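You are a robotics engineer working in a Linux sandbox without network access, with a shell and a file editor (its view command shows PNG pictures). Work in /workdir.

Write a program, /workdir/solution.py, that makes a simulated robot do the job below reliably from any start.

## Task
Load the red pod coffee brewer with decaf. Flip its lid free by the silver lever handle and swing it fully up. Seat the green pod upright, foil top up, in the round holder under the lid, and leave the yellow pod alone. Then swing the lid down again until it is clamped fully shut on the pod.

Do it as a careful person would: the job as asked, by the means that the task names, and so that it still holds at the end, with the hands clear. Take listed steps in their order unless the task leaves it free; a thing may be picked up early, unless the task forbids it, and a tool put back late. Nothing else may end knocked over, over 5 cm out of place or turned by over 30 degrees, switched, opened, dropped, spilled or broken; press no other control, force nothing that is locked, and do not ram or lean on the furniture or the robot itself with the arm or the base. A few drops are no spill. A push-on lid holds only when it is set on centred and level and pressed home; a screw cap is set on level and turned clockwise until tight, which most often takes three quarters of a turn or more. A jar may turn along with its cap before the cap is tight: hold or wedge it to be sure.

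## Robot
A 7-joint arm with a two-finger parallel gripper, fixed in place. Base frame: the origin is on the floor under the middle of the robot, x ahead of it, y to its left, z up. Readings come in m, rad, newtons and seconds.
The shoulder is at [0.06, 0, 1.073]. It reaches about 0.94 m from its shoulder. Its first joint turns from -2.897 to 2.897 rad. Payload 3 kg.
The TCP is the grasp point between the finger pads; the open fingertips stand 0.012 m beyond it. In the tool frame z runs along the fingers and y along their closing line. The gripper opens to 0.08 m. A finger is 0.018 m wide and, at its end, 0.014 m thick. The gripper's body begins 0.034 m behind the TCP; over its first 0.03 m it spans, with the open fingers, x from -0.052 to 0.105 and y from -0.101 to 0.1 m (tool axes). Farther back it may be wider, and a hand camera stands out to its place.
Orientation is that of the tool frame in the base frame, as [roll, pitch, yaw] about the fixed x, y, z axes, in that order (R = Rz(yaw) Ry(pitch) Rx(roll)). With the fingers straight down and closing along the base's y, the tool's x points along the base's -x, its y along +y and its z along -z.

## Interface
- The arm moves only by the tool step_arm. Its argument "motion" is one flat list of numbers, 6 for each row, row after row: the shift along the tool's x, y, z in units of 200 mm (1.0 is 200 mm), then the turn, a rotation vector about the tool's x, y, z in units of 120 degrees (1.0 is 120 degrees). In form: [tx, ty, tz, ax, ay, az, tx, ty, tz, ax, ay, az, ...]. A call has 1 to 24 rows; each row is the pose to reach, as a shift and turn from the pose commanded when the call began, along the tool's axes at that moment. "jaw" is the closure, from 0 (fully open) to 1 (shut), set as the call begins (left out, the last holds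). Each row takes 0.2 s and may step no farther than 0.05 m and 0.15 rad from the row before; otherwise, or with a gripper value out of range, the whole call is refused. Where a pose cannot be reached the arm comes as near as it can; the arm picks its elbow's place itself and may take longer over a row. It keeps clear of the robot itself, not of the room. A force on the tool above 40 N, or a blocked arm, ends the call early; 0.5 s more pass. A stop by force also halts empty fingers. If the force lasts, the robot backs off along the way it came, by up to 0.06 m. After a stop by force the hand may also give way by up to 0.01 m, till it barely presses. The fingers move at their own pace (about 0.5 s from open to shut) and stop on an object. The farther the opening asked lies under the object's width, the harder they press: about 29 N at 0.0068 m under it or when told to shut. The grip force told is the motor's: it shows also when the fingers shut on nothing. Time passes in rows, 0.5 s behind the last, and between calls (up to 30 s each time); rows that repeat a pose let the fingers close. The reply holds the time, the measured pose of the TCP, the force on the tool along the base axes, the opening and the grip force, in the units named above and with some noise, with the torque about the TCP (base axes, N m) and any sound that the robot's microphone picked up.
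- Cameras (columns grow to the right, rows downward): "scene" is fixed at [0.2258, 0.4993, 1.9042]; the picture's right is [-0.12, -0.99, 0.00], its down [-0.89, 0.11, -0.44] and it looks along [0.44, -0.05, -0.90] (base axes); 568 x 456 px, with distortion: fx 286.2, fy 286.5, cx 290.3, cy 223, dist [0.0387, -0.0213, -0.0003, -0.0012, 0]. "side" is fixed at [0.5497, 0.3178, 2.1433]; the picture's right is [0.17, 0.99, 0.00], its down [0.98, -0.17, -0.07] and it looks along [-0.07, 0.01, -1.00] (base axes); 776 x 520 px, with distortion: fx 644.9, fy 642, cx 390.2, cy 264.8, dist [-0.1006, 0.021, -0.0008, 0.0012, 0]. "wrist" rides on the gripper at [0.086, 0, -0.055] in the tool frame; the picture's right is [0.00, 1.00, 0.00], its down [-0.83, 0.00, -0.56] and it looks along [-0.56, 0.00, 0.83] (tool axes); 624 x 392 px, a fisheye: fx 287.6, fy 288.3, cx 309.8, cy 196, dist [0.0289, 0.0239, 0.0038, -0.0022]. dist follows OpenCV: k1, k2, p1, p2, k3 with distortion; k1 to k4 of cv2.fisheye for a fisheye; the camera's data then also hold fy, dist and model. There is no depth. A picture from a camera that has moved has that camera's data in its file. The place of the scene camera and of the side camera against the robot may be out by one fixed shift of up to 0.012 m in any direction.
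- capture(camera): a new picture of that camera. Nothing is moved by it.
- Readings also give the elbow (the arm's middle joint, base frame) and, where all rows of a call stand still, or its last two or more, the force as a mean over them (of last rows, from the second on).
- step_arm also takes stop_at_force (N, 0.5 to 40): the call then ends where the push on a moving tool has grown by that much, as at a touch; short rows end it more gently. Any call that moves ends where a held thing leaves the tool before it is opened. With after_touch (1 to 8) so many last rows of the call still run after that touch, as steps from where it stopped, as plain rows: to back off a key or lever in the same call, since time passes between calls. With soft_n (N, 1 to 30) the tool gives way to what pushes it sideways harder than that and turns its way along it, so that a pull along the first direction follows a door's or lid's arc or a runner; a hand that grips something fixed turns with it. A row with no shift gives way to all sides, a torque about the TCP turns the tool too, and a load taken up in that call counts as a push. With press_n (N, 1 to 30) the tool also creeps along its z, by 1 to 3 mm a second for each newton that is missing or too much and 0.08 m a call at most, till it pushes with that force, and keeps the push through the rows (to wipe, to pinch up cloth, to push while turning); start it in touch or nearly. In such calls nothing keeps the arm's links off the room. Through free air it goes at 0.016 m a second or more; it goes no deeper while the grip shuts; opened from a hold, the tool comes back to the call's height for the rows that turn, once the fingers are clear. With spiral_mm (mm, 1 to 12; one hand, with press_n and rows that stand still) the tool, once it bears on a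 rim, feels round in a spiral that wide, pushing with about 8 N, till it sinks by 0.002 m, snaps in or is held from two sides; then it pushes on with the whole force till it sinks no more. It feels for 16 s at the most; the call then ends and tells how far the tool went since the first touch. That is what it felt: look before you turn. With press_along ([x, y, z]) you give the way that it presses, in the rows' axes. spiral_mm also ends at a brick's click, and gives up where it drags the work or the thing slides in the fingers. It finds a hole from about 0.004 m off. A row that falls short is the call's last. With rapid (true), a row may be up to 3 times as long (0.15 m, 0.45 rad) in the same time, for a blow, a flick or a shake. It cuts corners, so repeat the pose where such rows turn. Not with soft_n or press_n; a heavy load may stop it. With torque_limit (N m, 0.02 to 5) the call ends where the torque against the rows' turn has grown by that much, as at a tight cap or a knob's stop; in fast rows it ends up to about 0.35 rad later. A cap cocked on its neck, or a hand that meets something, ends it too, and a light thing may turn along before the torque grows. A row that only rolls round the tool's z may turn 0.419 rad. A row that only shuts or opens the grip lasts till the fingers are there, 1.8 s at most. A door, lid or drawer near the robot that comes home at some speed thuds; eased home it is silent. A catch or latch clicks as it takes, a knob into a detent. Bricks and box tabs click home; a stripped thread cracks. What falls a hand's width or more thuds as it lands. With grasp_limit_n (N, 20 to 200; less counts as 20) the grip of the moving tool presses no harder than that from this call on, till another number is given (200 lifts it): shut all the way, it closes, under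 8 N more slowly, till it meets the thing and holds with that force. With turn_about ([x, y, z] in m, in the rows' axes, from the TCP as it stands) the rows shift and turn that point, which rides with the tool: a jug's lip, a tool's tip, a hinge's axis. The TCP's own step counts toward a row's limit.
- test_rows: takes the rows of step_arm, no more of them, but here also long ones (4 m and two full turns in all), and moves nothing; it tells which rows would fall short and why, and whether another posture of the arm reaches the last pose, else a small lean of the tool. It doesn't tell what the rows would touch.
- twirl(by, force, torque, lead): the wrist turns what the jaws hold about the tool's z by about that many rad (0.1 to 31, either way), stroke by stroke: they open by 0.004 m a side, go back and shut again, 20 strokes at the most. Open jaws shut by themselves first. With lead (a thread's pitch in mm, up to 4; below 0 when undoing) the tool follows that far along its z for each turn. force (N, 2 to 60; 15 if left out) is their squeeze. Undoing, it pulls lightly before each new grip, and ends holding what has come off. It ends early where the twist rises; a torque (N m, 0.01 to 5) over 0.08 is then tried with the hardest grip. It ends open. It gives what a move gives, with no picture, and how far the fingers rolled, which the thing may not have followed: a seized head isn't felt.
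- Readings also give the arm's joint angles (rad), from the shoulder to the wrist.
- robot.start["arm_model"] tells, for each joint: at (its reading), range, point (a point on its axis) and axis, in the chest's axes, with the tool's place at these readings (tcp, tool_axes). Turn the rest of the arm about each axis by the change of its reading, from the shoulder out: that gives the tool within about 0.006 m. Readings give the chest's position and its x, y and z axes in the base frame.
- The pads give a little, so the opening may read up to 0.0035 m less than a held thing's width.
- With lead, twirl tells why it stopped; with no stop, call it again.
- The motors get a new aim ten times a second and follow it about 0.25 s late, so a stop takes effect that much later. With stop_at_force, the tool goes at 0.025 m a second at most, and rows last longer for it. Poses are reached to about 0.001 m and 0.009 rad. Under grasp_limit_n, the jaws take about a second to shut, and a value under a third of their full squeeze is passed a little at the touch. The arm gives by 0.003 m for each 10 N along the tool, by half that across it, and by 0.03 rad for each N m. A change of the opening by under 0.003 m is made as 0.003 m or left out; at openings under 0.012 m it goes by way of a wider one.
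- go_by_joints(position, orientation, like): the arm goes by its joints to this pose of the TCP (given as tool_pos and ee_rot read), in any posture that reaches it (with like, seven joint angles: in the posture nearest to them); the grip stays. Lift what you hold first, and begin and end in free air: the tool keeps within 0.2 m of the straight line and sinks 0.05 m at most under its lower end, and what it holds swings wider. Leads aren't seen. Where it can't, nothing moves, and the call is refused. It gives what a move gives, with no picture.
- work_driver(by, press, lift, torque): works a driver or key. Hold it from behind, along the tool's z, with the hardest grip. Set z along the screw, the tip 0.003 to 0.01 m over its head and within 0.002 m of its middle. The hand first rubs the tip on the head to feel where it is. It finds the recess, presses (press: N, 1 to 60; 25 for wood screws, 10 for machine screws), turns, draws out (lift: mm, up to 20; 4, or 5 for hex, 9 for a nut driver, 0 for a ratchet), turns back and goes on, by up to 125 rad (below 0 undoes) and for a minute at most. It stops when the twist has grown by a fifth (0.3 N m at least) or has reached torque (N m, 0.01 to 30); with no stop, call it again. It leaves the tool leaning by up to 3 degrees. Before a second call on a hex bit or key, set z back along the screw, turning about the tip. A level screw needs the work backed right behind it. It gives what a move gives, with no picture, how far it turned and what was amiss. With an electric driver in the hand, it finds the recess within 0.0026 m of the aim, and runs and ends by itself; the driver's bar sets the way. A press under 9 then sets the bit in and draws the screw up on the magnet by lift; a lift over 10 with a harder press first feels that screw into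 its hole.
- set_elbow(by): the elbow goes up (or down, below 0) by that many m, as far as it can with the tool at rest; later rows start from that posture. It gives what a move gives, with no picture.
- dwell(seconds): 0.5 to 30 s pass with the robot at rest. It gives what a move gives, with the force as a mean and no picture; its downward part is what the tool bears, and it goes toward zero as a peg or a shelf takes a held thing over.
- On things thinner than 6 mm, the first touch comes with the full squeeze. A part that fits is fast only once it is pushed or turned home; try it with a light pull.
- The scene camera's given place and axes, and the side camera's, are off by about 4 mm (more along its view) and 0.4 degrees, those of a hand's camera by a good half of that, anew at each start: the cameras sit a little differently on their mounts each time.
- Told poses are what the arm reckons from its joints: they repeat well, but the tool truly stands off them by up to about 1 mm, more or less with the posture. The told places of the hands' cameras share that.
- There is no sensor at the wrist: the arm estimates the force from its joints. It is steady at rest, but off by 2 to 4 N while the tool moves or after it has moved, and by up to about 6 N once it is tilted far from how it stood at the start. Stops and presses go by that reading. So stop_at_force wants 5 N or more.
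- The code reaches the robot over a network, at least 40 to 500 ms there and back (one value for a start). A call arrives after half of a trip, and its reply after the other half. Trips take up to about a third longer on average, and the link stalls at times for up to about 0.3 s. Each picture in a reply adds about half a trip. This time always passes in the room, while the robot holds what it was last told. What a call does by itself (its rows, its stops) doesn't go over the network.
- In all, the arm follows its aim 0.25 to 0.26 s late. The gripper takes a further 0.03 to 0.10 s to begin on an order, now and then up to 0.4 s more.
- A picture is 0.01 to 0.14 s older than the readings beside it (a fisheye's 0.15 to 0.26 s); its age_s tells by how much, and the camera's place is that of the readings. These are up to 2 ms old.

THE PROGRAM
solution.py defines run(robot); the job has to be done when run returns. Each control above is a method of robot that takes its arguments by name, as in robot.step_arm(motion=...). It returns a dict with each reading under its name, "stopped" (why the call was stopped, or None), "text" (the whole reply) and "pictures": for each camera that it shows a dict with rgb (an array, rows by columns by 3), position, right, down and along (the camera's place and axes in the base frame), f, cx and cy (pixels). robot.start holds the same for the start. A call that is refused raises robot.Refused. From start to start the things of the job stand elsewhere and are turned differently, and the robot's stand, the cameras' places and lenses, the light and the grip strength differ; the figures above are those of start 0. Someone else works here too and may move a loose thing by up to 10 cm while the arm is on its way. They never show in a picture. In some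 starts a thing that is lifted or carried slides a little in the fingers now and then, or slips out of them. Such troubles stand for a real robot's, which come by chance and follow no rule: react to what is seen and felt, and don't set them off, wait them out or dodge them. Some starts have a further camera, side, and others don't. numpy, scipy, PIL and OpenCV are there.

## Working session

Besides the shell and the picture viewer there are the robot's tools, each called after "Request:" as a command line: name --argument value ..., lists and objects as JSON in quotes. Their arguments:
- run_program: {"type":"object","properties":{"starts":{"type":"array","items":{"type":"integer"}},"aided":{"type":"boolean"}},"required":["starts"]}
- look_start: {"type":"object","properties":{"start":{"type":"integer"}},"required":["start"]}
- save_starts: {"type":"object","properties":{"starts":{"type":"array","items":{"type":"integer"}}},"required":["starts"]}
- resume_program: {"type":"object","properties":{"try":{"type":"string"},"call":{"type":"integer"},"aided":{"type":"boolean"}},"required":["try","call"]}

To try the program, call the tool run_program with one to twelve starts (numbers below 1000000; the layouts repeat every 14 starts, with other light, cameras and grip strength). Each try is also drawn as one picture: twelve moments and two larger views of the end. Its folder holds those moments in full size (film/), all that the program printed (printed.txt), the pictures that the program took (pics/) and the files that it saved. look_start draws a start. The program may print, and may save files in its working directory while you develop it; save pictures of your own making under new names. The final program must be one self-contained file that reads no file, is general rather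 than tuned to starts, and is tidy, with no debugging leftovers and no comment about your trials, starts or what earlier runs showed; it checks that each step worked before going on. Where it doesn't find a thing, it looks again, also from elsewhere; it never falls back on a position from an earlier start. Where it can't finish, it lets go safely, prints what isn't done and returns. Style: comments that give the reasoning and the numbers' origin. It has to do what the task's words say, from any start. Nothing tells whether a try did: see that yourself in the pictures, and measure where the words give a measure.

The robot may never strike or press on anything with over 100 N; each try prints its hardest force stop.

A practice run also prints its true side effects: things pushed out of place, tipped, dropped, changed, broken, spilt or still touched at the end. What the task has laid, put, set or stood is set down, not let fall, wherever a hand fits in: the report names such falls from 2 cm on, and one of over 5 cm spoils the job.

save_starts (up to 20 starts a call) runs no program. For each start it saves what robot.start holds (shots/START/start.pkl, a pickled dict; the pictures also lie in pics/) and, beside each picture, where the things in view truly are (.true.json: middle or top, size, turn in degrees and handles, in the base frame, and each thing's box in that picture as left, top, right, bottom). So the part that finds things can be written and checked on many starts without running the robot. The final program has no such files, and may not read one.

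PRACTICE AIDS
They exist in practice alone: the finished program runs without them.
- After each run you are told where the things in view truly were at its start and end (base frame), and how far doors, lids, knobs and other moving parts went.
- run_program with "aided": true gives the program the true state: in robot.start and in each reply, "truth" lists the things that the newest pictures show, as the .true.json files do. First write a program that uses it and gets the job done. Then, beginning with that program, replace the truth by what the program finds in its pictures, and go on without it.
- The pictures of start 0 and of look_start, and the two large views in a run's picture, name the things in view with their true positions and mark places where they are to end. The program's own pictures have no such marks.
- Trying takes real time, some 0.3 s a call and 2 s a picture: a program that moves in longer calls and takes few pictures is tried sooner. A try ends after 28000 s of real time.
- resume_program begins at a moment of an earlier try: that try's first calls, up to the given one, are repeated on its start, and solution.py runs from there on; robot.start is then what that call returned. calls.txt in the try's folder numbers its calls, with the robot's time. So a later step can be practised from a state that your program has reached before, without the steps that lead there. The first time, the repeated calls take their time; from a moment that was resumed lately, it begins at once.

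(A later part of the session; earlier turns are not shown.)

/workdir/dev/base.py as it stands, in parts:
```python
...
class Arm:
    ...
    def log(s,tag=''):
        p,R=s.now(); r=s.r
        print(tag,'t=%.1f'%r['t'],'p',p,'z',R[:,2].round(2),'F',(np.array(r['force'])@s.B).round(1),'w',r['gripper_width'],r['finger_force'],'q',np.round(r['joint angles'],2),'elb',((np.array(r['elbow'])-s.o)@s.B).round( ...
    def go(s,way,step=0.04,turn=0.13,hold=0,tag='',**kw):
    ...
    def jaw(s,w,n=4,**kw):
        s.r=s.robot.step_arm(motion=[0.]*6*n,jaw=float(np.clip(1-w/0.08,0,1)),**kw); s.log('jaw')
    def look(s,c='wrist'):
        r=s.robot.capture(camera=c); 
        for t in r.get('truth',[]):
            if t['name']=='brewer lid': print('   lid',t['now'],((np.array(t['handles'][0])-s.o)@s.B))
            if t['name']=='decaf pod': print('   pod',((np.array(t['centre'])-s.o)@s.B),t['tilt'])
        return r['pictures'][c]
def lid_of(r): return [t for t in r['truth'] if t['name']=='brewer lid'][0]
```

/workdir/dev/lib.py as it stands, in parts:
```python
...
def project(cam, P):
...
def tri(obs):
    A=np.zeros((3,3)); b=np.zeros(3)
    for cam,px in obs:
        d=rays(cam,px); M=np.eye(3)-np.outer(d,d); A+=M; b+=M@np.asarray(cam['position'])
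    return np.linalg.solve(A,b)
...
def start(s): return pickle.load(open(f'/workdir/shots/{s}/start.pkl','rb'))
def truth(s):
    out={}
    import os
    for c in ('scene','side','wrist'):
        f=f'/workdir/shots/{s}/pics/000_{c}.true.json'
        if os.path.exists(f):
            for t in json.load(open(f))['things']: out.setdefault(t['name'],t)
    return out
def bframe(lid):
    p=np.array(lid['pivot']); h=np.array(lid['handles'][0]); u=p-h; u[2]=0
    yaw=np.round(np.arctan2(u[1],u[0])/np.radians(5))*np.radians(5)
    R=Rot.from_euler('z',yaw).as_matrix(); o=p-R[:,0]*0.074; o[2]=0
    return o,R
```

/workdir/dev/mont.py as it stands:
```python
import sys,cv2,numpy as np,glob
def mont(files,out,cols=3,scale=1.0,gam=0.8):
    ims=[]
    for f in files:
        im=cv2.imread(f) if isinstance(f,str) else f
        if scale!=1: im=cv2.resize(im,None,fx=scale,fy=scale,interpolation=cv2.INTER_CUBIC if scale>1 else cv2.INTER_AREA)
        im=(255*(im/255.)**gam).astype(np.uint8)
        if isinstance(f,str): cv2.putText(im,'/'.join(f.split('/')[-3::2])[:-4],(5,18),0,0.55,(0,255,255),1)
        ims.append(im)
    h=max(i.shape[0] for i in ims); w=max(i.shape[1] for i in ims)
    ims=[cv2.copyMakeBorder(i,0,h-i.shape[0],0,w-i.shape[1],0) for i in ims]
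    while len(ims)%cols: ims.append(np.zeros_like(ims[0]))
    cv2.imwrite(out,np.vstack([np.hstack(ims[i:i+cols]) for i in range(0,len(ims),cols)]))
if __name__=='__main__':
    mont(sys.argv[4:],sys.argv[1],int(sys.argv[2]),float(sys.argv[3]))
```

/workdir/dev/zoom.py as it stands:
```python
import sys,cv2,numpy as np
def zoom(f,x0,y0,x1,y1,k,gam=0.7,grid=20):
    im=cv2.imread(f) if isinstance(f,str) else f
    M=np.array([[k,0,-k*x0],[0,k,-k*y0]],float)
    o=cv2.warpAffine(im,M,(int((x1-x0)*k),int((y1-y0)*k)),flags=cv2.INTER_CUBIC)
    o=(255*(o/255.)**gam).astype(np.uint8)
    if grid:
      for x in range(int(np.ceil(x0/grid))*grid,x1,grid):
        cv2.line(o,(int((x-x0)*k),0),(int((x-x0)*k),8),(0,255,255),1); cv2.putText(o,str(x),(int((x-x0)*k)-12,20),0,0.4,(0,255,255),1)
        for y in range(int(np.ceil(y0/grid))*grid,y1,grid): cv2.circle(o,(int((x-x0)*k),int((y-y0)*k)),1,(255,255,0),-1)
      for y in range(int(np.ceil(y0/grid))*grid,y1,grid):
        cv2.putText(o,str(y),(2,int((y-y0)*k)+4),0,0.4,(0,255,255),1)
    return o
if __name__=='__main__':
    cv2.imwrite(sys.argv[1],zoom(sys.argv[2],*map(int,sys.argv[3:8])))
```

View /tmp/a.png

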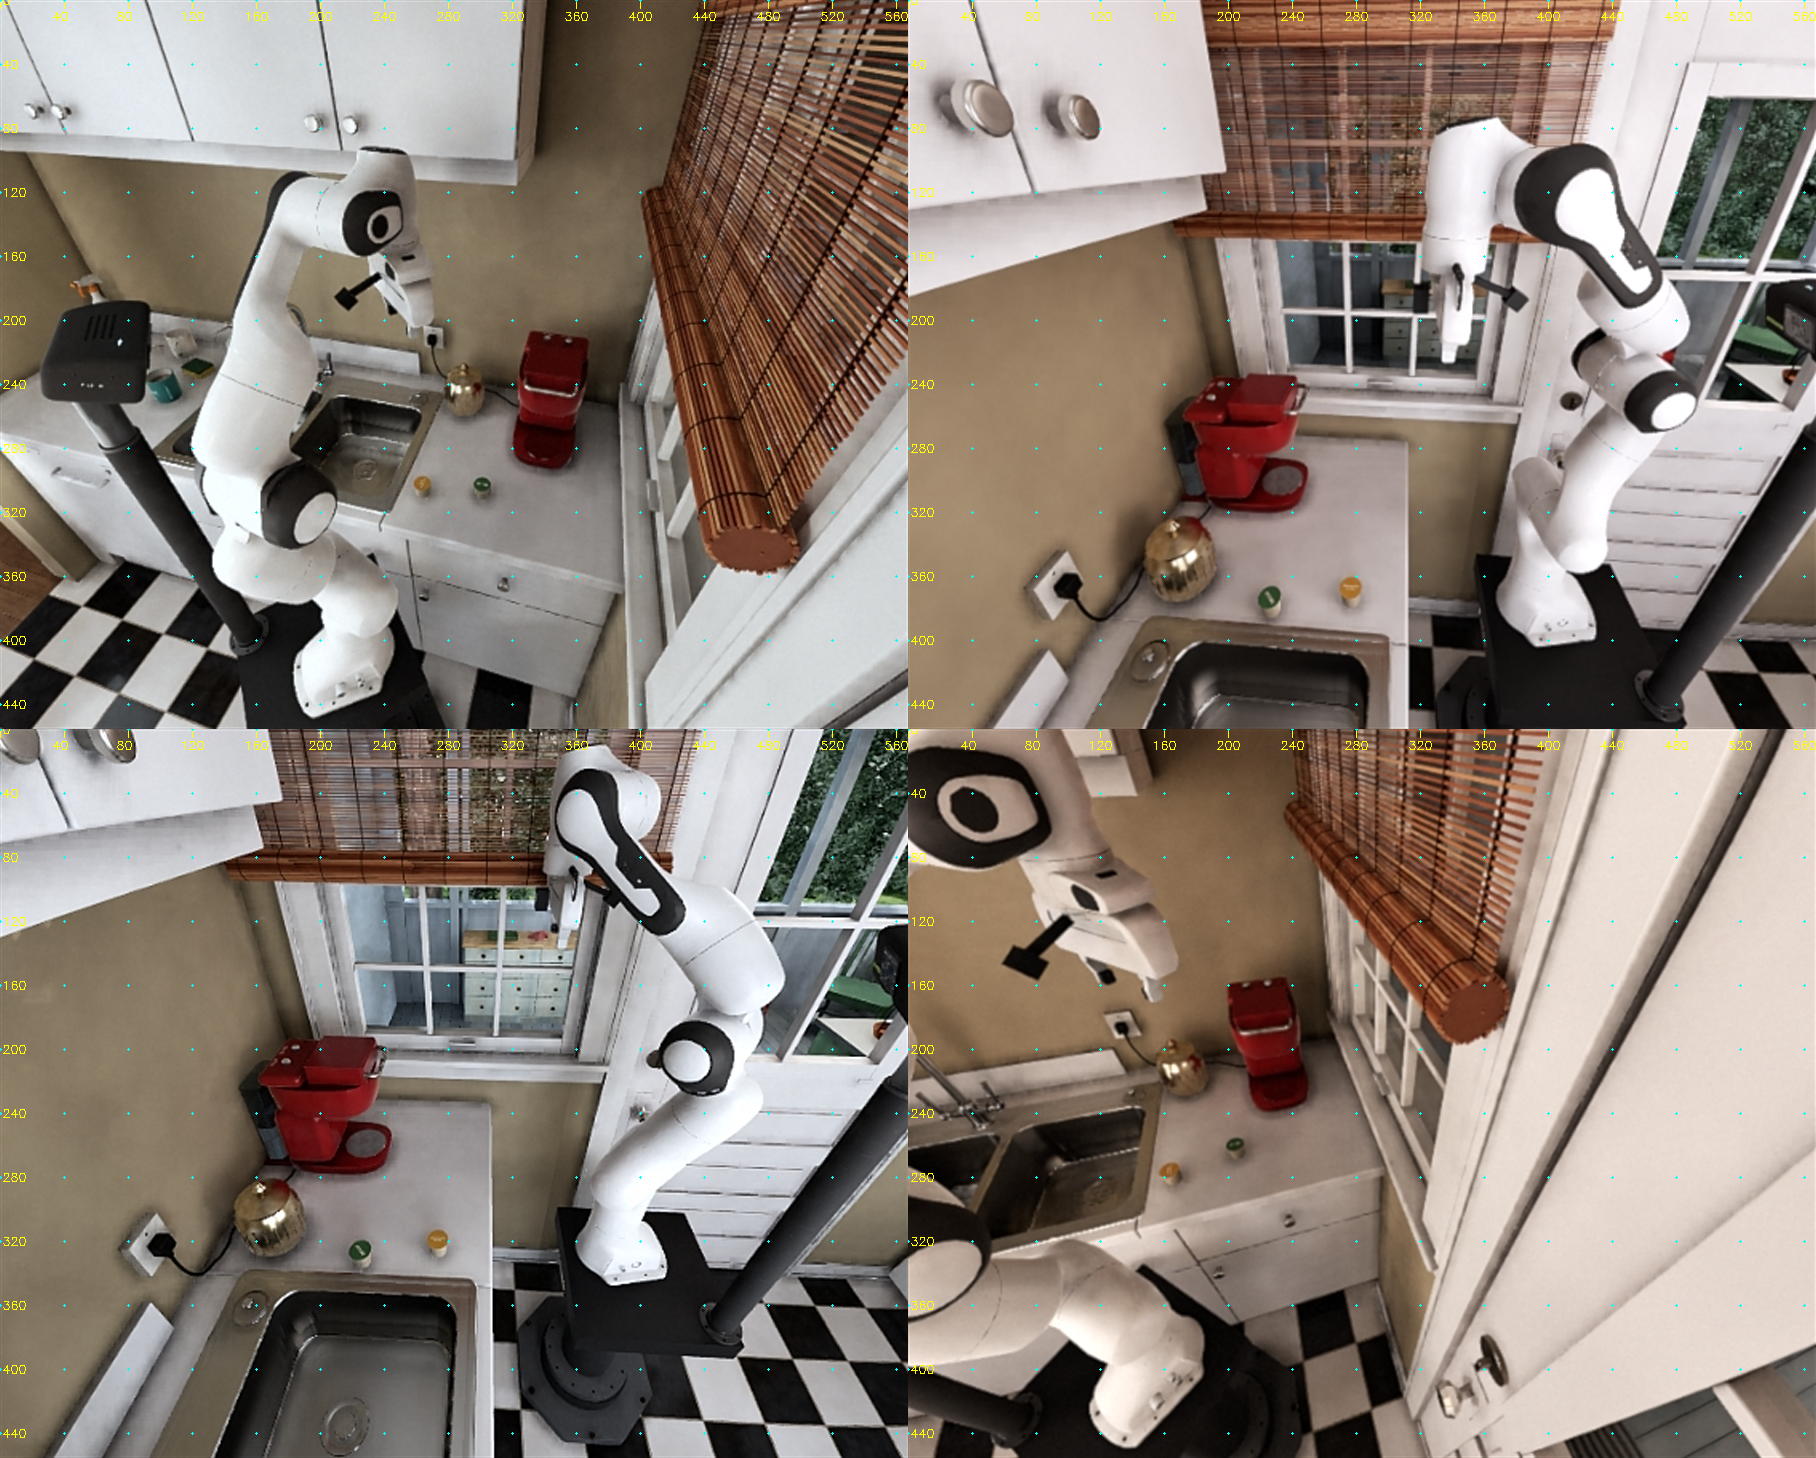

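```bash
cd /workdir; cat >> dev/lib.py <<'EOF'
def tobrewer(cam,o,R):
    c=dict(cam); c['position']=(np.asarray(cam['position'])-o)@R
    for k in ('right','down','along'): c[k]=np.asarray(cam[k])@R
    return c
def bcam(s,c):
    return tobrewer(start(s)['pictures'][c],*bframe(truth(s)['brewer lid']))
EOF
cat > dev/kin.py <<'EOF'
import numpy as np, pickle
from scipy.spatial.transform import Rotation as Rot
M=pickle.load(open('/workdir/shots/0/start.pkl','rb'))['arm_model']
AT=np.array(M['at']); PT=np.array(M['point'])+[0,0,1.073]; AX=np.array(M['axis']); AX/=np.linalg.norm(AX,axis=1)[:,None]
TCP=np.array(M['tcp'])+[0,0,1.073]; TA=Rot.from_matrix(np.array(M['tool_axes']).T).as_matrix(); RNG=np.array(M['range'])
def rod(a,t):
    K=np.array([[0,-a[2],a[1]],[a[2],0,-a[0]],[-a[1],a[0],0]]); return np.eye(3)+np.sin(t)*K+(1-np.cos(t))*K@K
def fk(q):
    R=np.eye(3); t=np.zeros(3); pts=[]; ax=[]
    for i in range(7):
        pts.append(R@PT[i]+t); ax.append(R@AX[i])
        Q=rod(AX[i],q[i]-AT[i]); t=t+R@(PT[i]-Q@PT[i]); R=R@Q
    p=R@TCP+t; pts=np.array(pts); ax=np.array(ax)
    J=np.vstack([np.cross(ax,p-pts).T,ax.T])
    return p,R@TA,J,pts
def ik(q,p,R,W=np.ones(7),it=30,lam=1e-2):
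    q=np.array(q,float)
    for _ in range(it):
        a,A,J,pts=fk(q); e=np.r_[p-a,Rot.from_matrix(R@A.T).as_rotvec()]
        if np.linalg.norm(e)<1e-5: break
        free=W.copy()
        for k in range(3):
            dq=free*(J.T@np.linalg.solve(J*free@J.T+lam**2*np.eye(6),e))
            bad=((q+dq<RNG[:,0])|(q+dq>RNG[:,1]))&(free>0)
            if not bad.any(): break
            free=np.where(bad,0,free)
        q=np.clip(q+dq*min(1,0.2/(np.abs(dq).max()+1e-9)),RNG[:,0],RNG[:,1])
    return q,np.linalg.norm(e)
def follow(q,way,o=np.zeros(3),B=np.eye(3),step=0.04,turn=0.13,**kw):
    p,R,_,_=fk(q); out=[]
    for a,A in way:
        a=o+B@np.array(a,float); A=B@A
        w=Rot.from_matrix(R.T@A).as_rotvec(); n=max(1,int(np.ceil(max(np.linalg.norm(a-p)/step,np.linalg.norm(w)/turn))))
        for i in range(1,n+1):
            q,e=ik(q,p+(a-p)*i/n,R@Rot.from_rotvec(w*i/n).as_matrix(),**kw); out.append((q,e))
        p,R=a,A
    return out
DOWN=np.array([[-1.,0,0],[0,1,0],[0,0,-1]])
def att(yaw,tilt,roll=0):
    return Rot.from_euler('ZY',[yaw,-tilt],degrees=True).as_matrix()@DOWN@Rot.from_euler('z',roll,degrees=True).as_matrix()
EOF
python3 -c "
import sys; sys.path.insert(0,'dev')
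from lib import *; from kin import *
np.set_printoptions(precision=3,suppress=True)
C={s:bcam(s,'scene') for s in (7,5,19,21)}
def T(n,l):
    P=tri([(C[k],p) for k,p in l]); print(n,P,[np.round(project(C[k],P)-p,1) for k,p in l])
T('cab door corner',[(7,(322,100)),(5,(198,107)),(19,(176,45))])
T('cab low corner',[(7,(322,115)),(5,(186,130)),(19,(164,74))])
T('blind near end',[(7,(470,342)),(21,(355,179)),(19,(420,84))])
T('blind far end',[(7,(407,122)),(21,(241,52)),(5,(167,141)),(19,(142,88))])
T('counter corner',[(7,(389,366)),(21,(296,273)),(5,(312,275)),(19,(307,234))])
T('jar knob',[(7,(289,230)),(21,(170,196)),(5,(165,328)),(19,(164,287))])
T('door knob',[(21,(340,418)),(5,(405,287)),(19,(400,239))])
d=start(4); o,B=bframe(truth(4)['brewer lid']); q=d['joint angles']; print(fk(q)[0],d['tool_pos'],fk(q)[3][3],d['elbow'])
for w in [((-0.25,0.1,1.45),att(0,0)),((-0.12,0.05,1.40),att(0,10)),((-0.06,0.0,1.33),att(0,20)),((-0.14,0.0,1.28),att(0,20)),((-0.16,0.0,1.22),att(0,45)),((-0.16,0.0,1.22),att(0,45,-90)),((-0.15,0.0,1.20),att(0,90,-90))]:
    q,e=follow(q,[w],o,B)[-1]; print(q.round(2),e,(fk(q)[3][3]-o)@B)
"

```

```text
cab door corner [-0.028  0.129  1.717] [array([ 0. , -0.5]), array([1.3, 0.7]), array([-1.2, -0.1])]
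cab low corner [0.014 0.132 1.662] [array([ 0. , -0.3]), array([1.1, 0.5]), array([-1.1, -0.3])]
blind near end [-0.699 -0.17   1.595] [array([-1.,  7.]), array([  0.4, -10.6]), array([-0.3,  2. ])]
blind far end [ 0.249 -0.17   1.585] [array([0.8, 2.6]), array([-1.3, -0.5]), array([-0.1, -0.6]), array([-1.2, -1.6])]
counter corner [-0.353 -0.223  0.903] [array([-1.1,  0.9]), array([ 0.9, -1.8]), array([0.3, 0.1]), array([-0. ,  0.5])]
jar knob [0.139 0.268 1.056] [array([2.5, 0.9]), array([-3.1, -0.3]), array([ 2.2, -0.5]), array([-2.1,  0.9])]
door knob [-0.829 -0.197  0.89 ] [array([ 1.1, -7.9]), array([ 1.6, -1.6]), array([1.7, 3.6])]
[0.279 0.187 1.513] [0.2791, 0.1868, 1.5126] [ 0.036 -0.011  1.399] [0.0359, -0.0111, 1.3989]
[ 0.72 -0.13 -0.01  1.18 -0.    2.08 -0.08] 4.265734915619411e-06 [-0.631  0.129  1.397]
[ 0.68  0.06 -0.06  1.17  0.03  1.74 -0.15] 1.0738453566389635e-07 [-0.572  0.117  1.383]
[ 0.64  0.05 -0.09  1.44  0.09  1.31 -0.25] 8.070395175046108e-08 [-0.577  0.11   1.384]
[ 0.63 -0.23 -0.1   1.9   0.07  1.14 -0.28] 6.598113325214252e-06 [-0.668  0.123  1.399]
[ 0.71 -0.44 -0.17  2.43  0.28  0.4  -0.48] 1.4002794250896835e-07 [-0.737  0.122  1.393]
[ 1.03 -0.5  -0.49  2.44 -0.08  0.38 -1.79] 1.0095058325579752e-07 [-0.748  0.073  1.386]
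[ 1.66 -0.63 -1.09  2.52 -0.18 -0.52 -1.97] 0.10456817573904734 [-0.716 -0.033  1.351]
```

```bash
cd /workdir; cat > dev/t1.py <<'EOF'
import sys; sys.path.insert(0,'dev')
from lib import *; from kin import *
np.set_printoptions(precision=2,suppress=True,linewidth=200)
def bar(a):
    a=np.radians(a); u,z=-0.158,-0.026
    return np.array([0.074+u*np.cos(a)+z*np.sin(a),0,1.226-u*np.sin(a)+z*np.cos(a)])
for t0,t1 in ((45,50),(55,55),(60,60)):
  print('tilt',t0,t1)
  for s in (1,2,3,4,7,9,11):
    d=start(s); o,B=bframe(truth(s)['brewer lid']); q=d['joint angles']
    q=follow(q,[((-0.2,0.05,1.38),att(0,0,90))],o,B)[-1][0]
    A=att(0,t0,90)
    q,e=follow(q,[(bar(0)-0.05*A[:,2],A)],o,B)[-1]; r=[q]
    q,e=follow(q,[(bar(0),A)],o,B)[-1]; r.append(q)
    for a in range(5,96,5): q,e=follow(q,[(bar(a),att(0,t0+(t1-t0)*a/95,90))],o,B)[-1]
    print(s,r[0],r[1],q,round(e,4),(fk(q)[3][3]-o)@B)
EOF
python3 dev/t1.py
```

```text
tilt 45 50
1 [ 0.45 -0.13  0.02  2.08  0.49  0.48  0.91] [ 0.47 -0.01  0.04  2.02  0.52  0.41  0.89] [0.51 0.53 0.03 0.86 0.23 0.91 1.25] 0.0 [-0.5   0.12  1.3 ]
2 [ 0.81 -0.41  0.28  2.3   0.78  0.64  0.6 ] [ 0.82 -0.28  0.32  2.27  0.81  0.52  0.58] [0.8  0.12 0.46 1.47 0.3  0.75 1.1 ] 0.0 [-0.51  0.16  1.38]
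3 [ 0.82 -0.36 -0.17  2.33  0.13  0.39  1.32] [ 0.86 -0.23 -0.2   2.29  0.19  0.29  1.27] [ 0.83  0.2  -0.19  1.37  0.21  0.72  1.35] 0.0 [-0.53  0.07  1.37]
4 [ 0.57 -0.32 -0.02  2.29  0.39  0.44  1.04] [ 0.6  -0.19 -0.03  2.24  0.44  0.35  1.  ] [0.57 0.23 0.02 1.32 0.22 0.74 1.28] 0.0 [-0.53  0.1   1.36]
7 [ 0.3  -0.3  -0.22  2.19  0.66  0.72  0.47] [ 0.34 -0.2  -0.21  2.17  0.74  0.63  0.42] [ 0.36  0.17 -0.15  1.36  0.58  0.91  0.81] 0.0 [-0.46  0.27  1.37]
9 [ 0.94 -0.52 -0.4   2.43 -0.01  0.43  1.3 ] [ 1.03 -0.38 -0.47  2.41  0.06  0.31  1.25] [ 1.07  0.06 -0.52  1.55  0.31  0.7   1.21] 0.0 [-0.53  0.12  1.38]
11 [ 0.76 -0.18 -0.19  2.14  0.31  0.42  1.12] [ 0.79 -0.05 -0.2   2.08  0.39  0.35  1.05] [ 0.72  0.46 -0.2   0.98  0.32  0.86  1.27] 0.0 [-0.51  0.1   1.32]
tilt 55 55
1 [ 0.59 -0.15 -0.07  2.17  0.85  0.28  0.58] [ 0.62 -0.01 -0.07  2.06  0.94  0.23  0.5 ] [ 0.59  0.46 -0.09  1.02  0.37  0.75  1.16] 0.0 [-0.52  0.13  1.32]
2 [ 0.94 -0.43  0.18  2.39  1.07  0.49  0.34] [ 0.98 -0.28  0.21  2.32  1.15  0.39  0.27] [0.86 0.08 0.39 1.55 0.42 0.63 1.01] 0.0 [-0.52  0.17  1.38]
3 [ 0.93 -0.39 -0.26  2.46  0.21  0.11  1.23] [ 1.11 -0.24 -0.41  2.38  0.32  0.03  1.13] [ 0.92  0.17 -0.29  1.46  0.27  0.58  1.3 ] 0.0 [-0.54  0.08  1.37]
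4 [ 0.77 -0.35 -0.16  2.39  0.63  0.18  0.81] [ 0.9  -0.2  -0.26  2.3   0.78  0.12  0.67] [ 0.68  0.19 -0.11  1.41  0.32  0.61  1.2 ] 0.0 [-0.53  0.11  1.37]
7 [ 0.41 -0.34 -0.31  2.28  0.92  0.6   0.23] [ 0.47 -0.22 -0.32  2.23  1.04  0.54  0.15] [ 0.44  0.14 -0.23  1.44  0.69  0.81  0.72] 0.0 [-0.46  0.27  1.38]
9 [ 1.02 -0.57 -0.48  2.56  0.01  0.16  1.25] [ 1.18 -0.42 -0.61  2.5   0.08  0.05  1.2 ] [ 1.2   0.03 -0.63  1.63  0.36  0.57  1.16] 0.0 [-0.53  0.12  1.39]
11 [ 0.95 -0.21 -0.32  2.25  0.58  0.16  0.86] [ 1.05 -0.05 -0.41  2.13  0.8   0.14  0.68] [ 0.86  0.42 -0.37  1.11  0.47  0.72  1.18] 0.0 [-0.52  0.12  1.33]
tilt 60 60
1 [ 0.7  -0.15 -0.15  2.17  1.13  0.2   0.31] [ 0.73 -0.   -0.16  2.05  1.26  0.19  0.21] [ 0.67  0.42 -0.18  1.12  0.51  0.62  1.07] 0.0 [-0.52  0.14  1.33]
2 [ 1.02 -0.43  0.12  2.41  1.26  0.43  0.16] [ 1.06 -0.28  0.14  2.32  1.37  0.35  0.06] [0.92 0.06 0.33 1.61 0.55 0.52 0.9 ] 0.0 [-0.52  0.18  1.38]
3 [ 1.05 -0.4  -0.36  2.52  0.24 -0.04  1.17] [ 1.36 -0.26 -0.64  2.42  0.31 -0.12  1.1 ] [ 1.02  0.15 -0.38  1.53  0.35  0.45  1.23] 0.0 [-0.55  0.08  1.37]
4 [ 0.99 -0.37 -0.33  2.42  0.8   0.04  0.62] [ 1.3  -0.22 -0.6   2.29  1.03 -0.01  0.4 ] [ 0.82  0.18 -0.24  1.48  0.44  0.48  1.11] 0.0 [-0.54  0.12  1.37]
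7 [ 0.48 -0.36 -0.37  2.31  1.07  0.55  0.08] [ 0.55 -0.23 -0.39  2.24  1.2   0.51 -0.  ] [ 0.5   0.11 -0.29  1.5   0.81  0.72  0.62] 0.0 [-0.47  0.28  1.38]
9 [ 1.08 -0.58 -0.54  2.62  0.01  0.01  1.23] [ 1.29 -0.44 -0.72  2.54  0.06 -0.08  1.19] [ 1.34  0.01 -0.75  1.69  0.42  0.44  1.09] 0.0 [-0.54  0.12  1.39]
11 [ 1.19 -0.22 -0.51  2.27  0.82  0.04  0.61] [ 1.43 -0.04 -0.74  2.1   1.19  0.08  0.31] [ 1.04  0.42 -0.6   1.19  0.68  0.62  1.04] 0.0 [-0.53  0.14  1.33]
```

```bash
cd /workdir; cat >> dev/base.py <<'EOF'
def bar(a,v=0,dr=0):
    a=np.radians(a); u,z=-0.158-dr,-0.026
    return np.array([0.074+u*np.cos(a)+z*np.sin(a),v,1.226-u*np.sin(a)+z*np.cos(a)])
EOF
sed -i "s/'chest position','chest axes')\]/'chest position','chest axes',\"joints allow a turn about the tool's z of\")]/" dev/base.py
cat > dev/e2.py <<'EOF'
def run(robot):
    a=Arm(robot,bframe(lid_of(robot.start)))
    a.go([((-0.2,0.05,1.38),att(0,0,90))],jaw=1-0.024/0.08)
    A=att(0,45,90)
    a.go([(bar(0)-0.05*A[:,2],A)]); a.look()
    a.go([(bar(0)-0.003*A[:,2],A)],step=0.01,stop_at_force=8); a.look()
    a.jaw(0,n=6,grasp_limit_n=20); a.look()
    T=lambda al:att(0,45+10*al/95,90)
    for al in (1,2,3,4,6,8,12,20,30,45,60,75,85,90,93,95):
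        A=T(al)
        ok=a.go([(bar(al)-0.003*A[:,2],A)],step=0.01,hold=2,tag='al%d'%al)
        if al in (4,12,45,75,95): a.look()
        if not ok: break
    a.jaw(0.024); a.look()
    a.go([(bar(95)-0.06*A[:,2],A)],step=0.01); a.look(); a.look('side'); a.look('scene')
    a.go([((-0.12,0.0,1.42),att(0,20,90))])
    a.go([((-0.12,0.0,1.42),att(0,10,0))],jaw=0); a.look()
    a.go([((-0.04,0.0,1.33),att(0,15,0))]); a.look()
    a.go([((-0.03,0.0,1.26),att(0,20,0))]); a.look()
    a.go([((-0.06,0.0,1.26),att(0,40,0))]); a.look()
    a.go([((-0.08,0.0,1.30),att(0,20,60))]); a.look()
    a.go([((-0.08,0.0,1.30),att(0,20,-60))]); a.look()
    a.go([((-0.25,0.1,1.4),att(0,0,0))]); a.look(); a.look('side'); a.look('scene')
EOF
cat dev/base.py dev/e2.py > solution.py
```

```text
(no output)
```

Request:
run_program --starts '[4]' --aided true

```text
start 4: the program ran to its end; ended at 64 s after 52 calls; force stops 0; side effects: none; picture: runs/004_start4/film.png
truly, at the start (base frame, m): brewer lid middle [0.625, 0.378, 1.213], turned to -0.0 degrees (shut 0.0, open 95.0); decaf pod middle [0.348, 0.286, 0.92], turned -97.0 degrees; brewer pod holder top [0.63, 0.383, 1.179], turned -45.0 degrees; back window lock middle [0.631, -0.001, 1.573], turned to 0.0 degrees (shut 0.0, open 100.0); back window middle [0.638, 0.005, 1.315], slid to 0.0 (shut 0.0, open 0.36)
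truly, at the end (base frame, m): brewer lid middle [0.678, 0.43, 1.307], turned to 95.0 degrees (shut 0.0, open 95.0); decaf pod middle [0.348, 0.286, 0.92], turned -97.0 degrees; brewer pod holder top [0.63, 0.383, 1.179], turned -45.0 degrees; back window middle [0.638, 0.005, 1.315], slid to 0.0 (shut 0.0, open 0.36); back window lock middle [0.631, -0.001, 1.573], turned to 0.0 degrees (shut 0.0, open 100.0); small cup button middle [0.702, 0.497, 1.214], slid to -0.0 (shut 0.0, open 0.004); large cup button middle [0.745, 0.455, 1.214], slid to -0.0 (shut 0.0, open 0.004)
truly, parts that move: brewer lid turns from 0 (shut) to 95 (open) degrees: -0 at the start, -0 to 95 on the way, 95 at the end; back window lock turns from 0 (shut) to 100 (open) degrees: 0 at the start, 0 to 0 on the way, 0 at the end; back window slides from 0 (shut) to 360 (open) mm: 0 at the start, 0 to 0 on the way, 0 at the end; small cup button slides from 0 (shut) to 4 (open) mm: -0 at the start, -0 to -0 on the way, -0 at the end; large cup button slides from 0 (shut) to 4 (open) mm: -0 at the start, -0 to -0 on the way, -0 at the end
9 0.65 1.21] elb [-0.58  0.11  1.38] | None | [] []
   lid 95.0 [ 0.062  -0.0007  1.386 ]
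   pod [-0.2675  0.1308  0.92  ] 0
   lid 95.0 [ 0.062  -0.0007  1.386 ]
   pod [-0.2675  0.1308  0.92  ] 0
   lid 95.0 [ 0.062  -0.0007  1.386 ]
   pod [-0.2675  0.1308  0.92  ] 0
 t=43.9 p [-0.1205 -0.0008  1.4195] z [ 0.34 -0.   -0.94] F [ 1.3 -0.3  0.8] w 0.0236 0.1 q [ 0.48 -0.02  0.04  1.29  0.09  1.54  1.32] elb [-0.6   0.11  1.39] | None | [] []
 t=47.2 p [-0.1194 -0.0001  1.4194] z [ 0.18  0.   -0.98] F [ 1.1 -3.3  2. ] w 0.0798 0.1 q [ 0.45  0.17  0.1   0.96  0.03  1.84 -0.23] elb [-0.54  0.1   1.37] | None | [] []
   lid 95.0 [ 0.062  -0.0007  1.386 ]
   pod [-0.2675  0.1308  0.92  ] 0
 t=49.0 p [-0.04    0.0008  1.3303] z [ 0.25  0.   -0.97] F [ 1.3 -1.5  0.2] w 0.0798 0.0 q [ 0.47  0.2   0.11  1.21  0.03  1.48 -0.2 ] elb [-0.53  0.1   1.37] | None | [] []
   lid 95.0 [ 0.062  -0.0007  1.386 ]
   pod [-0.2675  0.1308  0.92  ] 0
 t=50.4 p [-0.0302 -0.0006  1.2606] z [ 0.34  0.   -0.94] F [ 2.1 -1.9  1.8] w 0.0798 0.0 q [ 0.45  0.1   0.12  1.56  0.07  1.14 -0.24] elb [-0.56  0.1   1.38] | None | [] []
   lid 95.0 [ 0.062  -0.0007  1.386 ]
   pod [-0.2675  0.1308  0.92  ] 0
 t=52.1 p [-0.0601 -0.0002  1.2597] z [ 0.64  0.   -0.76] F [ 2.3 -1.4  1. ] w 0.0798 0.0 q [ 0.45 -0.14  0.1   2.    0.29  0.61 -0.41] elb [-0.64  0.13  1.4 ] | None | [] []
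   lid 95.0 [ 0.062  -0.0007  1.386 ]
   pod [-0.2675  0.1308  0.92  ] 0
 t=54.9 p [-0.0795  0.0008  1.3   ] z [ 0.34 -0.   -0.94] F [ 2.3 -2.1  1.4] w 0.0798 0.1 q [ 0.35 -0.04  0.18  1.63  0.09  1.21  0.79] elb [-0.6   0.12  1.39] | None | [] []
   lid 95.0 [ 0.062  -0.0007  1.386 ]
   pod [-0.2675  0.1308  0.92  ] 0
 t=59.2 p [-0.0801  0.0005  1.3002] z [ 0.34 -0.   -0.94] F [ 1.4 -1.8  0.1] w 0.0798 0.1 q [ 0.38 -0.04  0.16  1.63  0.09  1.21 -1.19] elb [-0.6   0.12  1.39] | None | [] []
 t=60.3 p [-0.08   -0.0008  1.2995] z [ 0.34  0.   -0.94] F [ 1.5 -0.4  0.5] w 0.0798 0.0 q [ 0.38 -0.04  0.16  1.64  0.1   1.21 -1.31] elb [-0.61  0.12  1.39] | None | [] []
   lid 95.0 [ 0.062  -0.0007  1.386 ]
   pod [-0.2675  0.1308  0.92  ] 0
 t=63.1 p [-0.2513  0.1006  1.4001] z [ 0.   -0.01 -1.  ] F [2.2 0.2 2.3] w 0.0798 0.0 q [ 0.34 -0.27  0.28  1.48  0.07  1.91 -0.14] elb [-0.67  0.16  1.4 ] | None | [] []
   lid 95.0 [ 0.062  -0.0007  1.386 ]
   pod [-0.2675  0.1308  0.92  ] 0
   lid 95.0 [ 0.062  -0.0007  1.386 ]
   pod [-0.2675  0.1308  0.92  ] 0
   lid 95.0 [ 0.062  -0.0007  1.386 ]
   pod [-0.2675  0.1308  0.92  ] 0
```

```bash
cd /workdir; head -50 runs/004_start4/printed.txt | grep -v "  pod" | cut -c1-260; ls runs/004_start4/pics/*wrist.png; python3 dev/mont.py /tmp/a.png 3 1 $(ls runs/004_start4/pics/*wrist.png | tail -12)
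```

```text
 t=2.1 p [-0.2001  0.0496  1.3798] z [-0.  0. -1.] F [ 2.3 -1.6  2.9] w 0.0243 0.0 q [ 0.47 -0.1   0.13  1.38  0.01  1.87  1.39] elb [-0.62  0.13  1.4 ] | None | [] []
 t=4.2 p [-0.1195  0.0003  1.236 ] z [ 0.71  0.   -0.7 ] F [ 1.1 -0.7  1.3] w 0.0243 0.1 q [ 0.55 -0.32 -0.    2.28  0.42  0.44  1.01] elb [-0.69  0.14  1.4 ] | None | [] []
   lid -0.0 [-0.0837 -0.0007  1.2   ]
 t=7.2 p [-0.0855  0.0003  1.2021] z [ 0.71 -0.   -0.71] F [ 1.4 -0.1  1.4] w 0.0243 0.1 q [ 0.56 -0.2   0.01  2.24  0.44  0.35  1.  ] elb [-0.65  0.13  1.4 ] | None | [] []
   lid -0.0 [-0.0837 -0.0007  1.2   ]
jaw t=10.0 p [-0.0861  0.0001  1.2019] z [ 0.71 -0.   -0.71] F [-1.9  0.4  1.3] w 0.0118 15.3 q [ 0.56 -0.2   0.01  2.25  0.44  0.35  1.  ] elb [-0.65  0.13  1.4 ] | None | ['mean force: [-0.82, -0.62, 1.32]'] []
   lid -0.0 [-0.0837 -0.0007  1.2   ]
al1 t=11.6 p [-0.0865  0.0001  1.2041] z [ 0.7  -0.   -0.71] F [-0.1 -0.1 -2.7] w 0.0118 17.8 q [ 0.56 -0.2   0.01  2.24  0.44  0.36  1.01] elb [-0.66  0.13  1.4 ] | None | ['mean force: [-0.01, -0.06, -2.42]'] []
al2 t=12.9 p [-0.0871 -0.0002  1.2087] z [ 0.71  0.01 -0.7 ] F [-3.1 -1.3 -3.6] w 0.0118 18.4 q [ 0.57 -0.21  0.    2.24  0.46  0.37  0.98] elb [-0.66  0.13  1.4 ] | None | ['mean force: [-0.84, -2.81, -3.54]'] []
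al3 t=14.2 p [-0.0876  0.0002  1.2106] z [ 0.71 -0.   -0.7 ] F [-2.5 -0.8 -3.2] w 0.0118 18.3 q [ 0.56 -0.21  0.01  2.24  0.44  0.37  1.01] elb [-0.66  0.13  1.4 ] | None | ['mean force: [-1.19, -2.54, -3.22]'] []
al4 t=15.5 p [-0.0878  0.0001  1.2124] z [ 0.71 -0.   -0.7 ] F [-3.  -0.6 -4.2] w 0.0118 17.9 q [ 0.56 -0.21  0.01  2.24  0.44  0.37  1.01] elb [-0.66  0.13  1.4 ] | None | ['mean force: [-1.69, -2.61, -4.25]'] []
   lid 3.8 [-0.0851 -0.0007  1.211 ]
al6 t=17.1 p [-0.0883  0.0001  1.2188] z [ 0.72  0.   -0.7 ] F [-3.4  0.  -3.4] w 0.0118 18.9 q [ 0.56 -0.22  0.    2.23  0.45  0.38  1.  ] elb [-0.66  0.13  1.4 ] | None | ['mean force: [-2.38, -2.5, -3.38]'] []
al8 t=18.4 p [-0.0885 -0.0001  1.2244] z [ 0.72  0.   -0.7 ] F [-5.6  0.5 -2.8] w 0.0118 18.6 q [ 0.56 -0.22  0.01  2.22  0.44  0.39  1.01] elb [-0.66  0.13  1.4 ] | None | ['mean force: [-4.33, -3.61, -2.97]'] []
al12 t=19.9 p [-0.0881 -0.0001  1.2365] z [ 0.72 -0.   -0.69] F [-2.9 -1.1 -2.4] w 0.0118 17.9 q [ 0.55 -0.23  0.02  2.2   0.42  0.4   1.03] elb [-0.67  0.13  1.4 ] | None | ['mean force: [-1.33, -2.74, -2.43]'] []
   lid 12.5 [-0.0858  0.      1.235 ]
al20 t=21.9 p [-0.085  -0.0003  1.2578] z [ 0.73 -0.   -0.68] F [-0.7 -1.1 -3.3] w 0.0118 18.4 q [ 0.54 -0.24  0.02  2.16  0.41  0.43  1.04] elb [-0.67  0.13  1.4 ] | None | ['mean force: [0.07, -1.46, -3.6]'] []
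al30 t=23.6 p [-0.0773 -0.0001  1.2828] z [ 0.74 -0.   -0.67] F [ 1.2 -3.2 -2.7] w 0.0118 17.9 q [ 0.53 -0.23  0.03  2.1   0.38  0.48  1.08] elb [-0.66  0.13  1.4 ] | None | ['mean force: [2.67, -1.21, -2.49]'] []
al45 t=25.7 p [-0.0579  0.0001  1.3209] z [ 0.76  0.   -0.64] F [ 4.5 -1.3 -3.7] w 0.0118 18.4 q [ 0.52 -0.18  0.03  1.97  0.37  0.52  1.1 ] elb [-0.65  0.13  1.4 ] | None | ['mean force: [3.95, 2.07, -3.45]'] []
   lid 45.3 [-0.0554 -0.0007  1.32  ]
al60 t=28.1 p [-0.0299  0.      1.3523] z [ 0.78 -0.   -0.63] F [ 3.1 -1.1 -3.9] w 0.0118 18.7 q [ 0.52 -0.1   0.05  1.82  0.33  0.56  1.15] elb [-0.62  0.12  1.4 ] | None | ['mean force: [3.03, 0.92, -3.79]'] []
al75 t=30.2 p [0.0048 0.0001 1.3742] z [ 0.8 -0.  -0.6] F [ 0.8 -3.6 -4. ] w 0.0118 18.8 q [0.52 0.   0.06 1.66 0.3  0.58 1.18] elb [-0.59  0.11  1.39] | None | ['mean force: [2.29, -1.49, -3.7]'] []
   lid 75.3 [0.0089 0.     1.372 ]
al85 t=32.2 p [0.0314 0.0003 1.3833] z [ 0.81  0.   -0.59] F [ 1.8 -3.2 -0.8] w 0.0118 18.2 q [0.52 0.09 0.06 1.54 0.29 0.6  1.21] elb [-0.56  0.11  1.38] | None | ['mean force: [3.44, -1.51, -0.98]'] []
al90 t=33.7 p [0.0458 0.0002 1.3859] z [ 0.81  0.   -0.58] F [ 1.6 -3.5 -2. ] w 0.0118 18.0 q [0.53 0.14 0.06 1.48 0.27 0.6  1.23] elb [-0.55  0.11  1.37] | None | ['mean force: [3.38, -1.41, -2.08]'] []
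al93 t=35.0 p [0.0538 0.0002 1.3868] z [ 0.82 -0.   -0.58] F [ 1.8 -2.3 -2.1] w 0.0118 18.4 q [0.53 0.17 0.06 1.44 0.26 0.6  1.23] elb [-0.54  0.1   1.37] | None | ['mean force: [3.13, -0.81, -1.78]'] []
al95 t=36.3 p [0.0578 0.0001 1.3873] z [ 0.82  0.   -0.57] F [-4.7  0.  -4.5] w 0.0118 18.6 q [0.53 0.18 0.06 1.42 0.27 0.6  1.23] elb [-0.54  0.1   1.37] | None | ['mean force: [-3.32, -3.36, -4.38]'] []
   lid 95.0 [ 0.062  -0.0007  1.386 ]
jaw t=38.7 p [0.0578 0.0001 1.3873] z [ 0.82  0.   -0.57] F [ 2.7 -0.7 -0.6] w 0.0236 0.0 q [0.53 0.18 0.07 1.42 0.27 0.6  1.23] elb [-0.54  0.1   1.37] | None | ['mean force: [2.4, 1.36, -0.78]'] []
   lid 95.0 [ 0.062  -0.0007  1.386 ]
 t=41.0 p [0.0145 0.     1.4202] z [ 0.82  0.   -0.57] F [ 2.8 -2.8 -0.8] w 0.0236 0.1 q [0.52 0.05 0.06 1.51 0.29 0.65 1.21] elb [-0.58  0.11  1.38] | None | [] []
   lid 95.0 [ 0.062  -0.0007  1.386 ]
   lid 95.0 [ 0.062  -0.0007  1.386 ]
   lid 95.0 [ 0.062  -0.0007  1.386 ]
 t=43.9 p [-0.1205 -0.0008  1.4195] z [ 0.34 -0.   -0.94] F [ 1.3 -0.3  0.8] w 0.0236 0.1 q [ 0.48 -0.02  0.04  1.29  0.09  1.54  1.32] elb [-0.6   0.11  1.39] | None | [] []
 t=47.2 p [-0.1194 -0.0001  1.4194] z [ 0.18  0.   -0.98] F [ 1.1 -3.3  2. ] w 0.0798 0.1 q [ 0.45  0.17  0.1   0.96  0.03  1.84 -0.23] elb [-0.54  0.1   1.37] | None | [] []
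   lid 95.0 [ 0.062  -0.0007  1.386 ]
runs/004_start4/pics/000_wrist.png
runs/004_start4/pics/003_wrist.png
runs/004_start4/pics/006_wrist.png
runs/004_start4/pics/008_wrist.png
runs/004_start4/pics/014_wrist.png
runs/004_start4/pics/019_wrist.png
runs/004_start4/pics/024_wrist.png
runs/004_start4/pics/028_wrist.png
runs/004_start4/pics/034_wrist.png
runs/004_start4/pics/036_wrist.png
runs/004_start4/pics/038_wrist.png
runs/004_start4/pics/045_wrist.png
runs/004_start4/pics/047_wrist.png
runs/004_start4/pics/049_wrist.png
runs/004_start4/pics/051_wrist.png
runs/004_start4/pics/054_wrist.png
runs/004_start4/pics/058_wrist.png
runs/004_start4/pics/060_wrist.png
```

View /tmp/a.png

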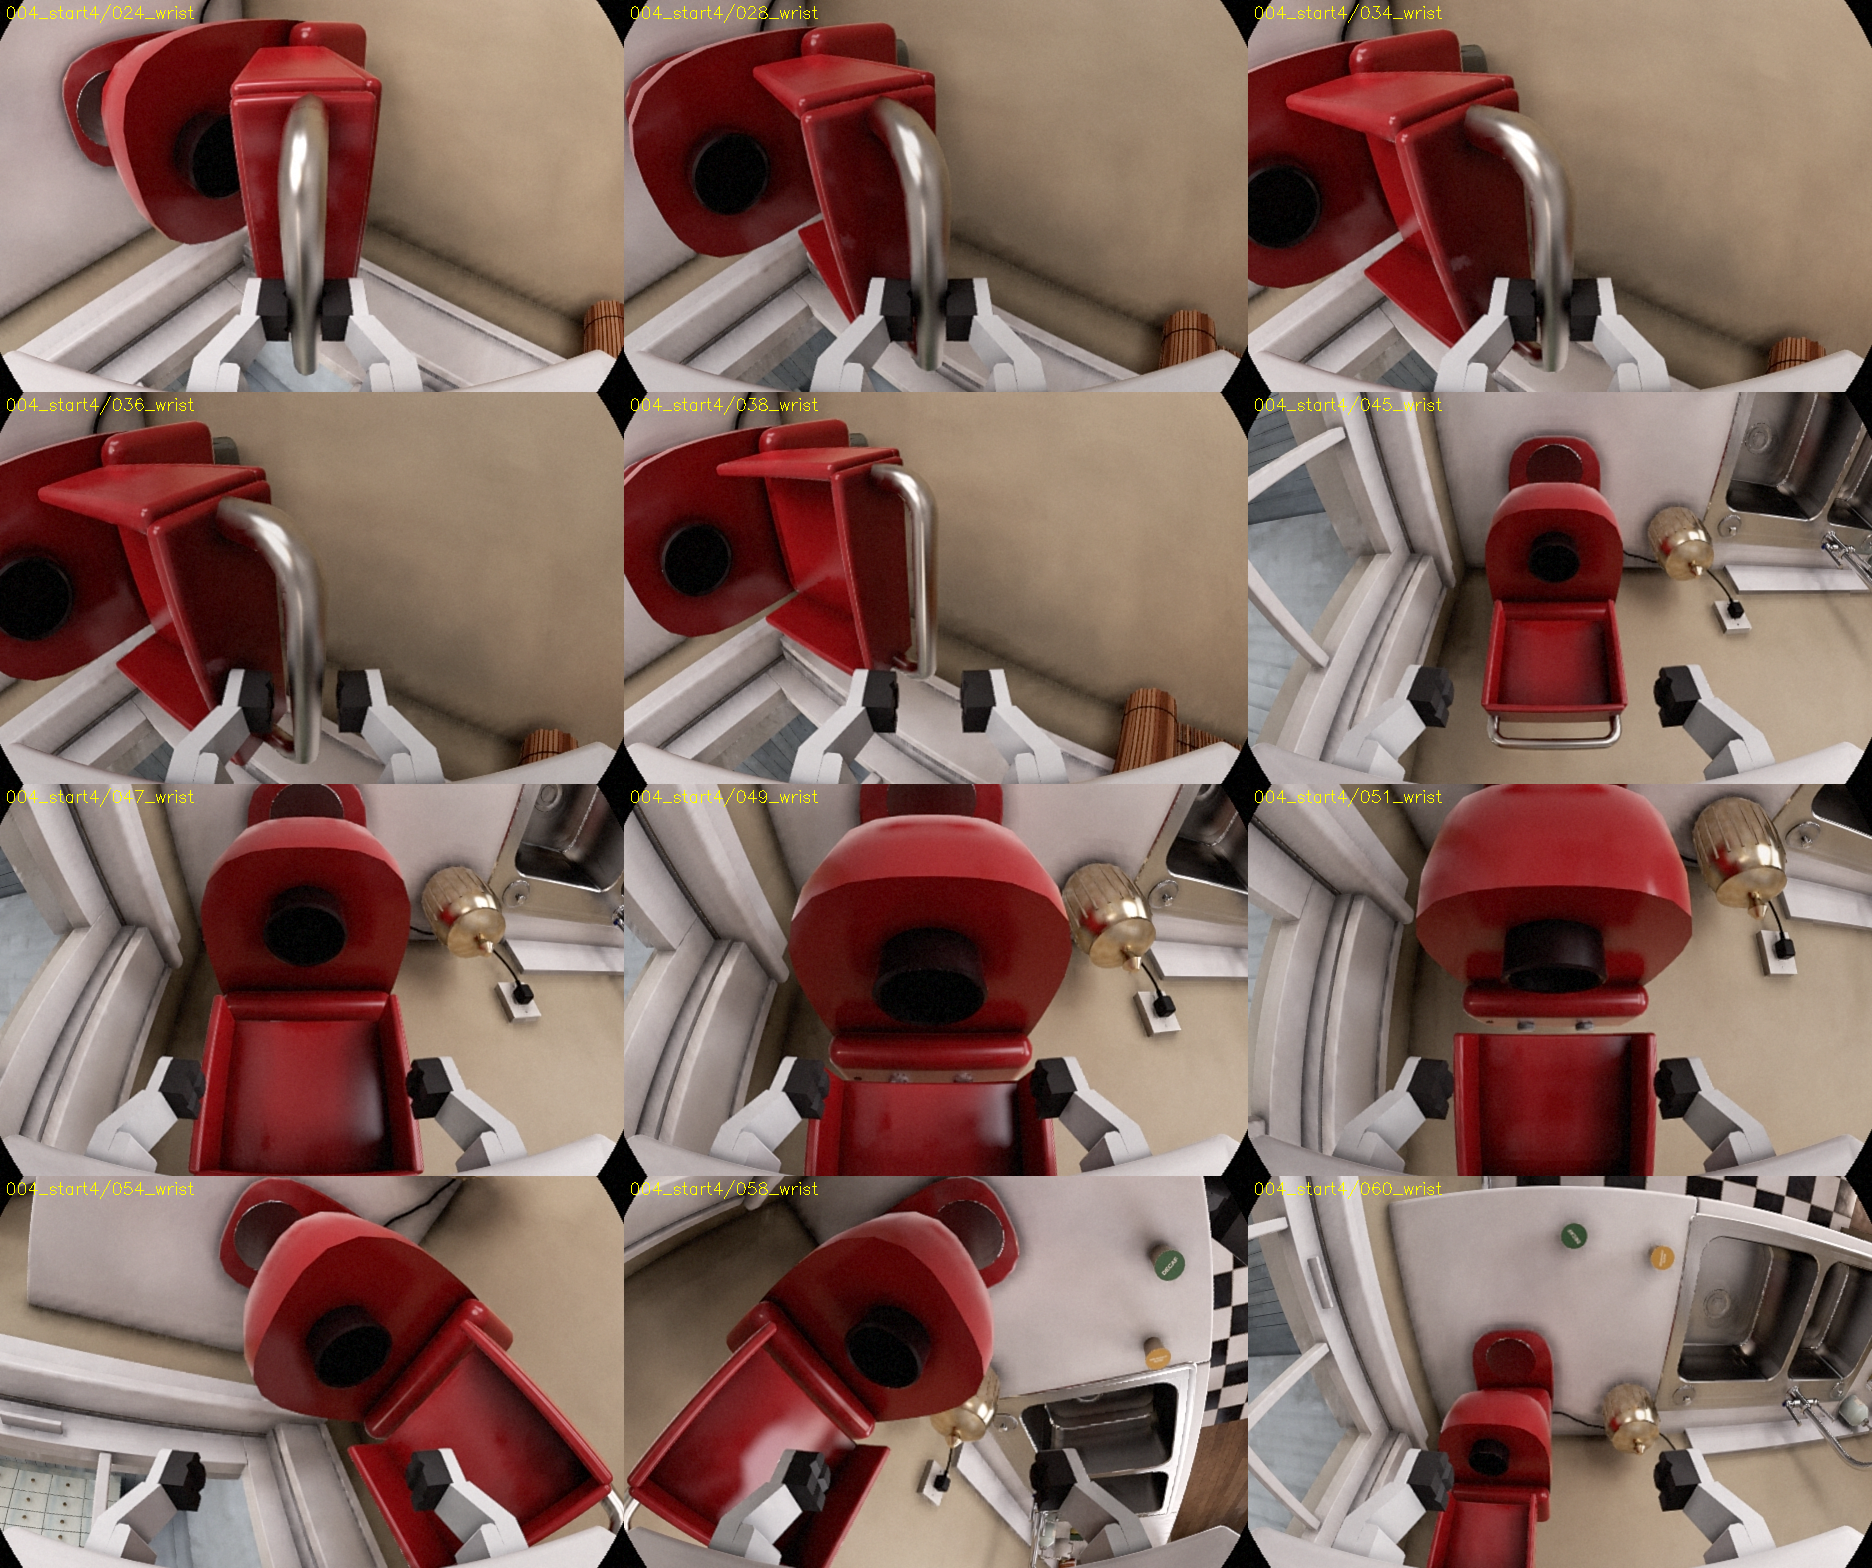

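```bash
cd /workdir; python3 -c "
import sys; sys.path.insert(0,'dev')
from zoom import *; from mont import mont
d='runs/004_start4/pics/'
mont([zoom(d+'047_wrist.png',230,80,380,230,6,0.4,10),zoom(d+'049_wrist.png',230,120,380,270,6,0.4,10),zoom(d+'051_wrist.png',230,90,380,240,6,0.4,10),zoom(d+'038_wrist.png',0,100,150,250,6,0.4,10)],'/tmp/a.png',2,1,1)
mont([zoom(d+'058_wrist.png',500,50,590,210,6,0.7,10),zoom('runs/003_start4/pics/014_wrist.png',500,200,590,300,6,0.7,10),zoom('runs/004_start4/pics/000_scene.png',260,230,350,350,6,0.7,10)],'/tmp/b.png',3,1,1)
"
```

```text
(no output)
```

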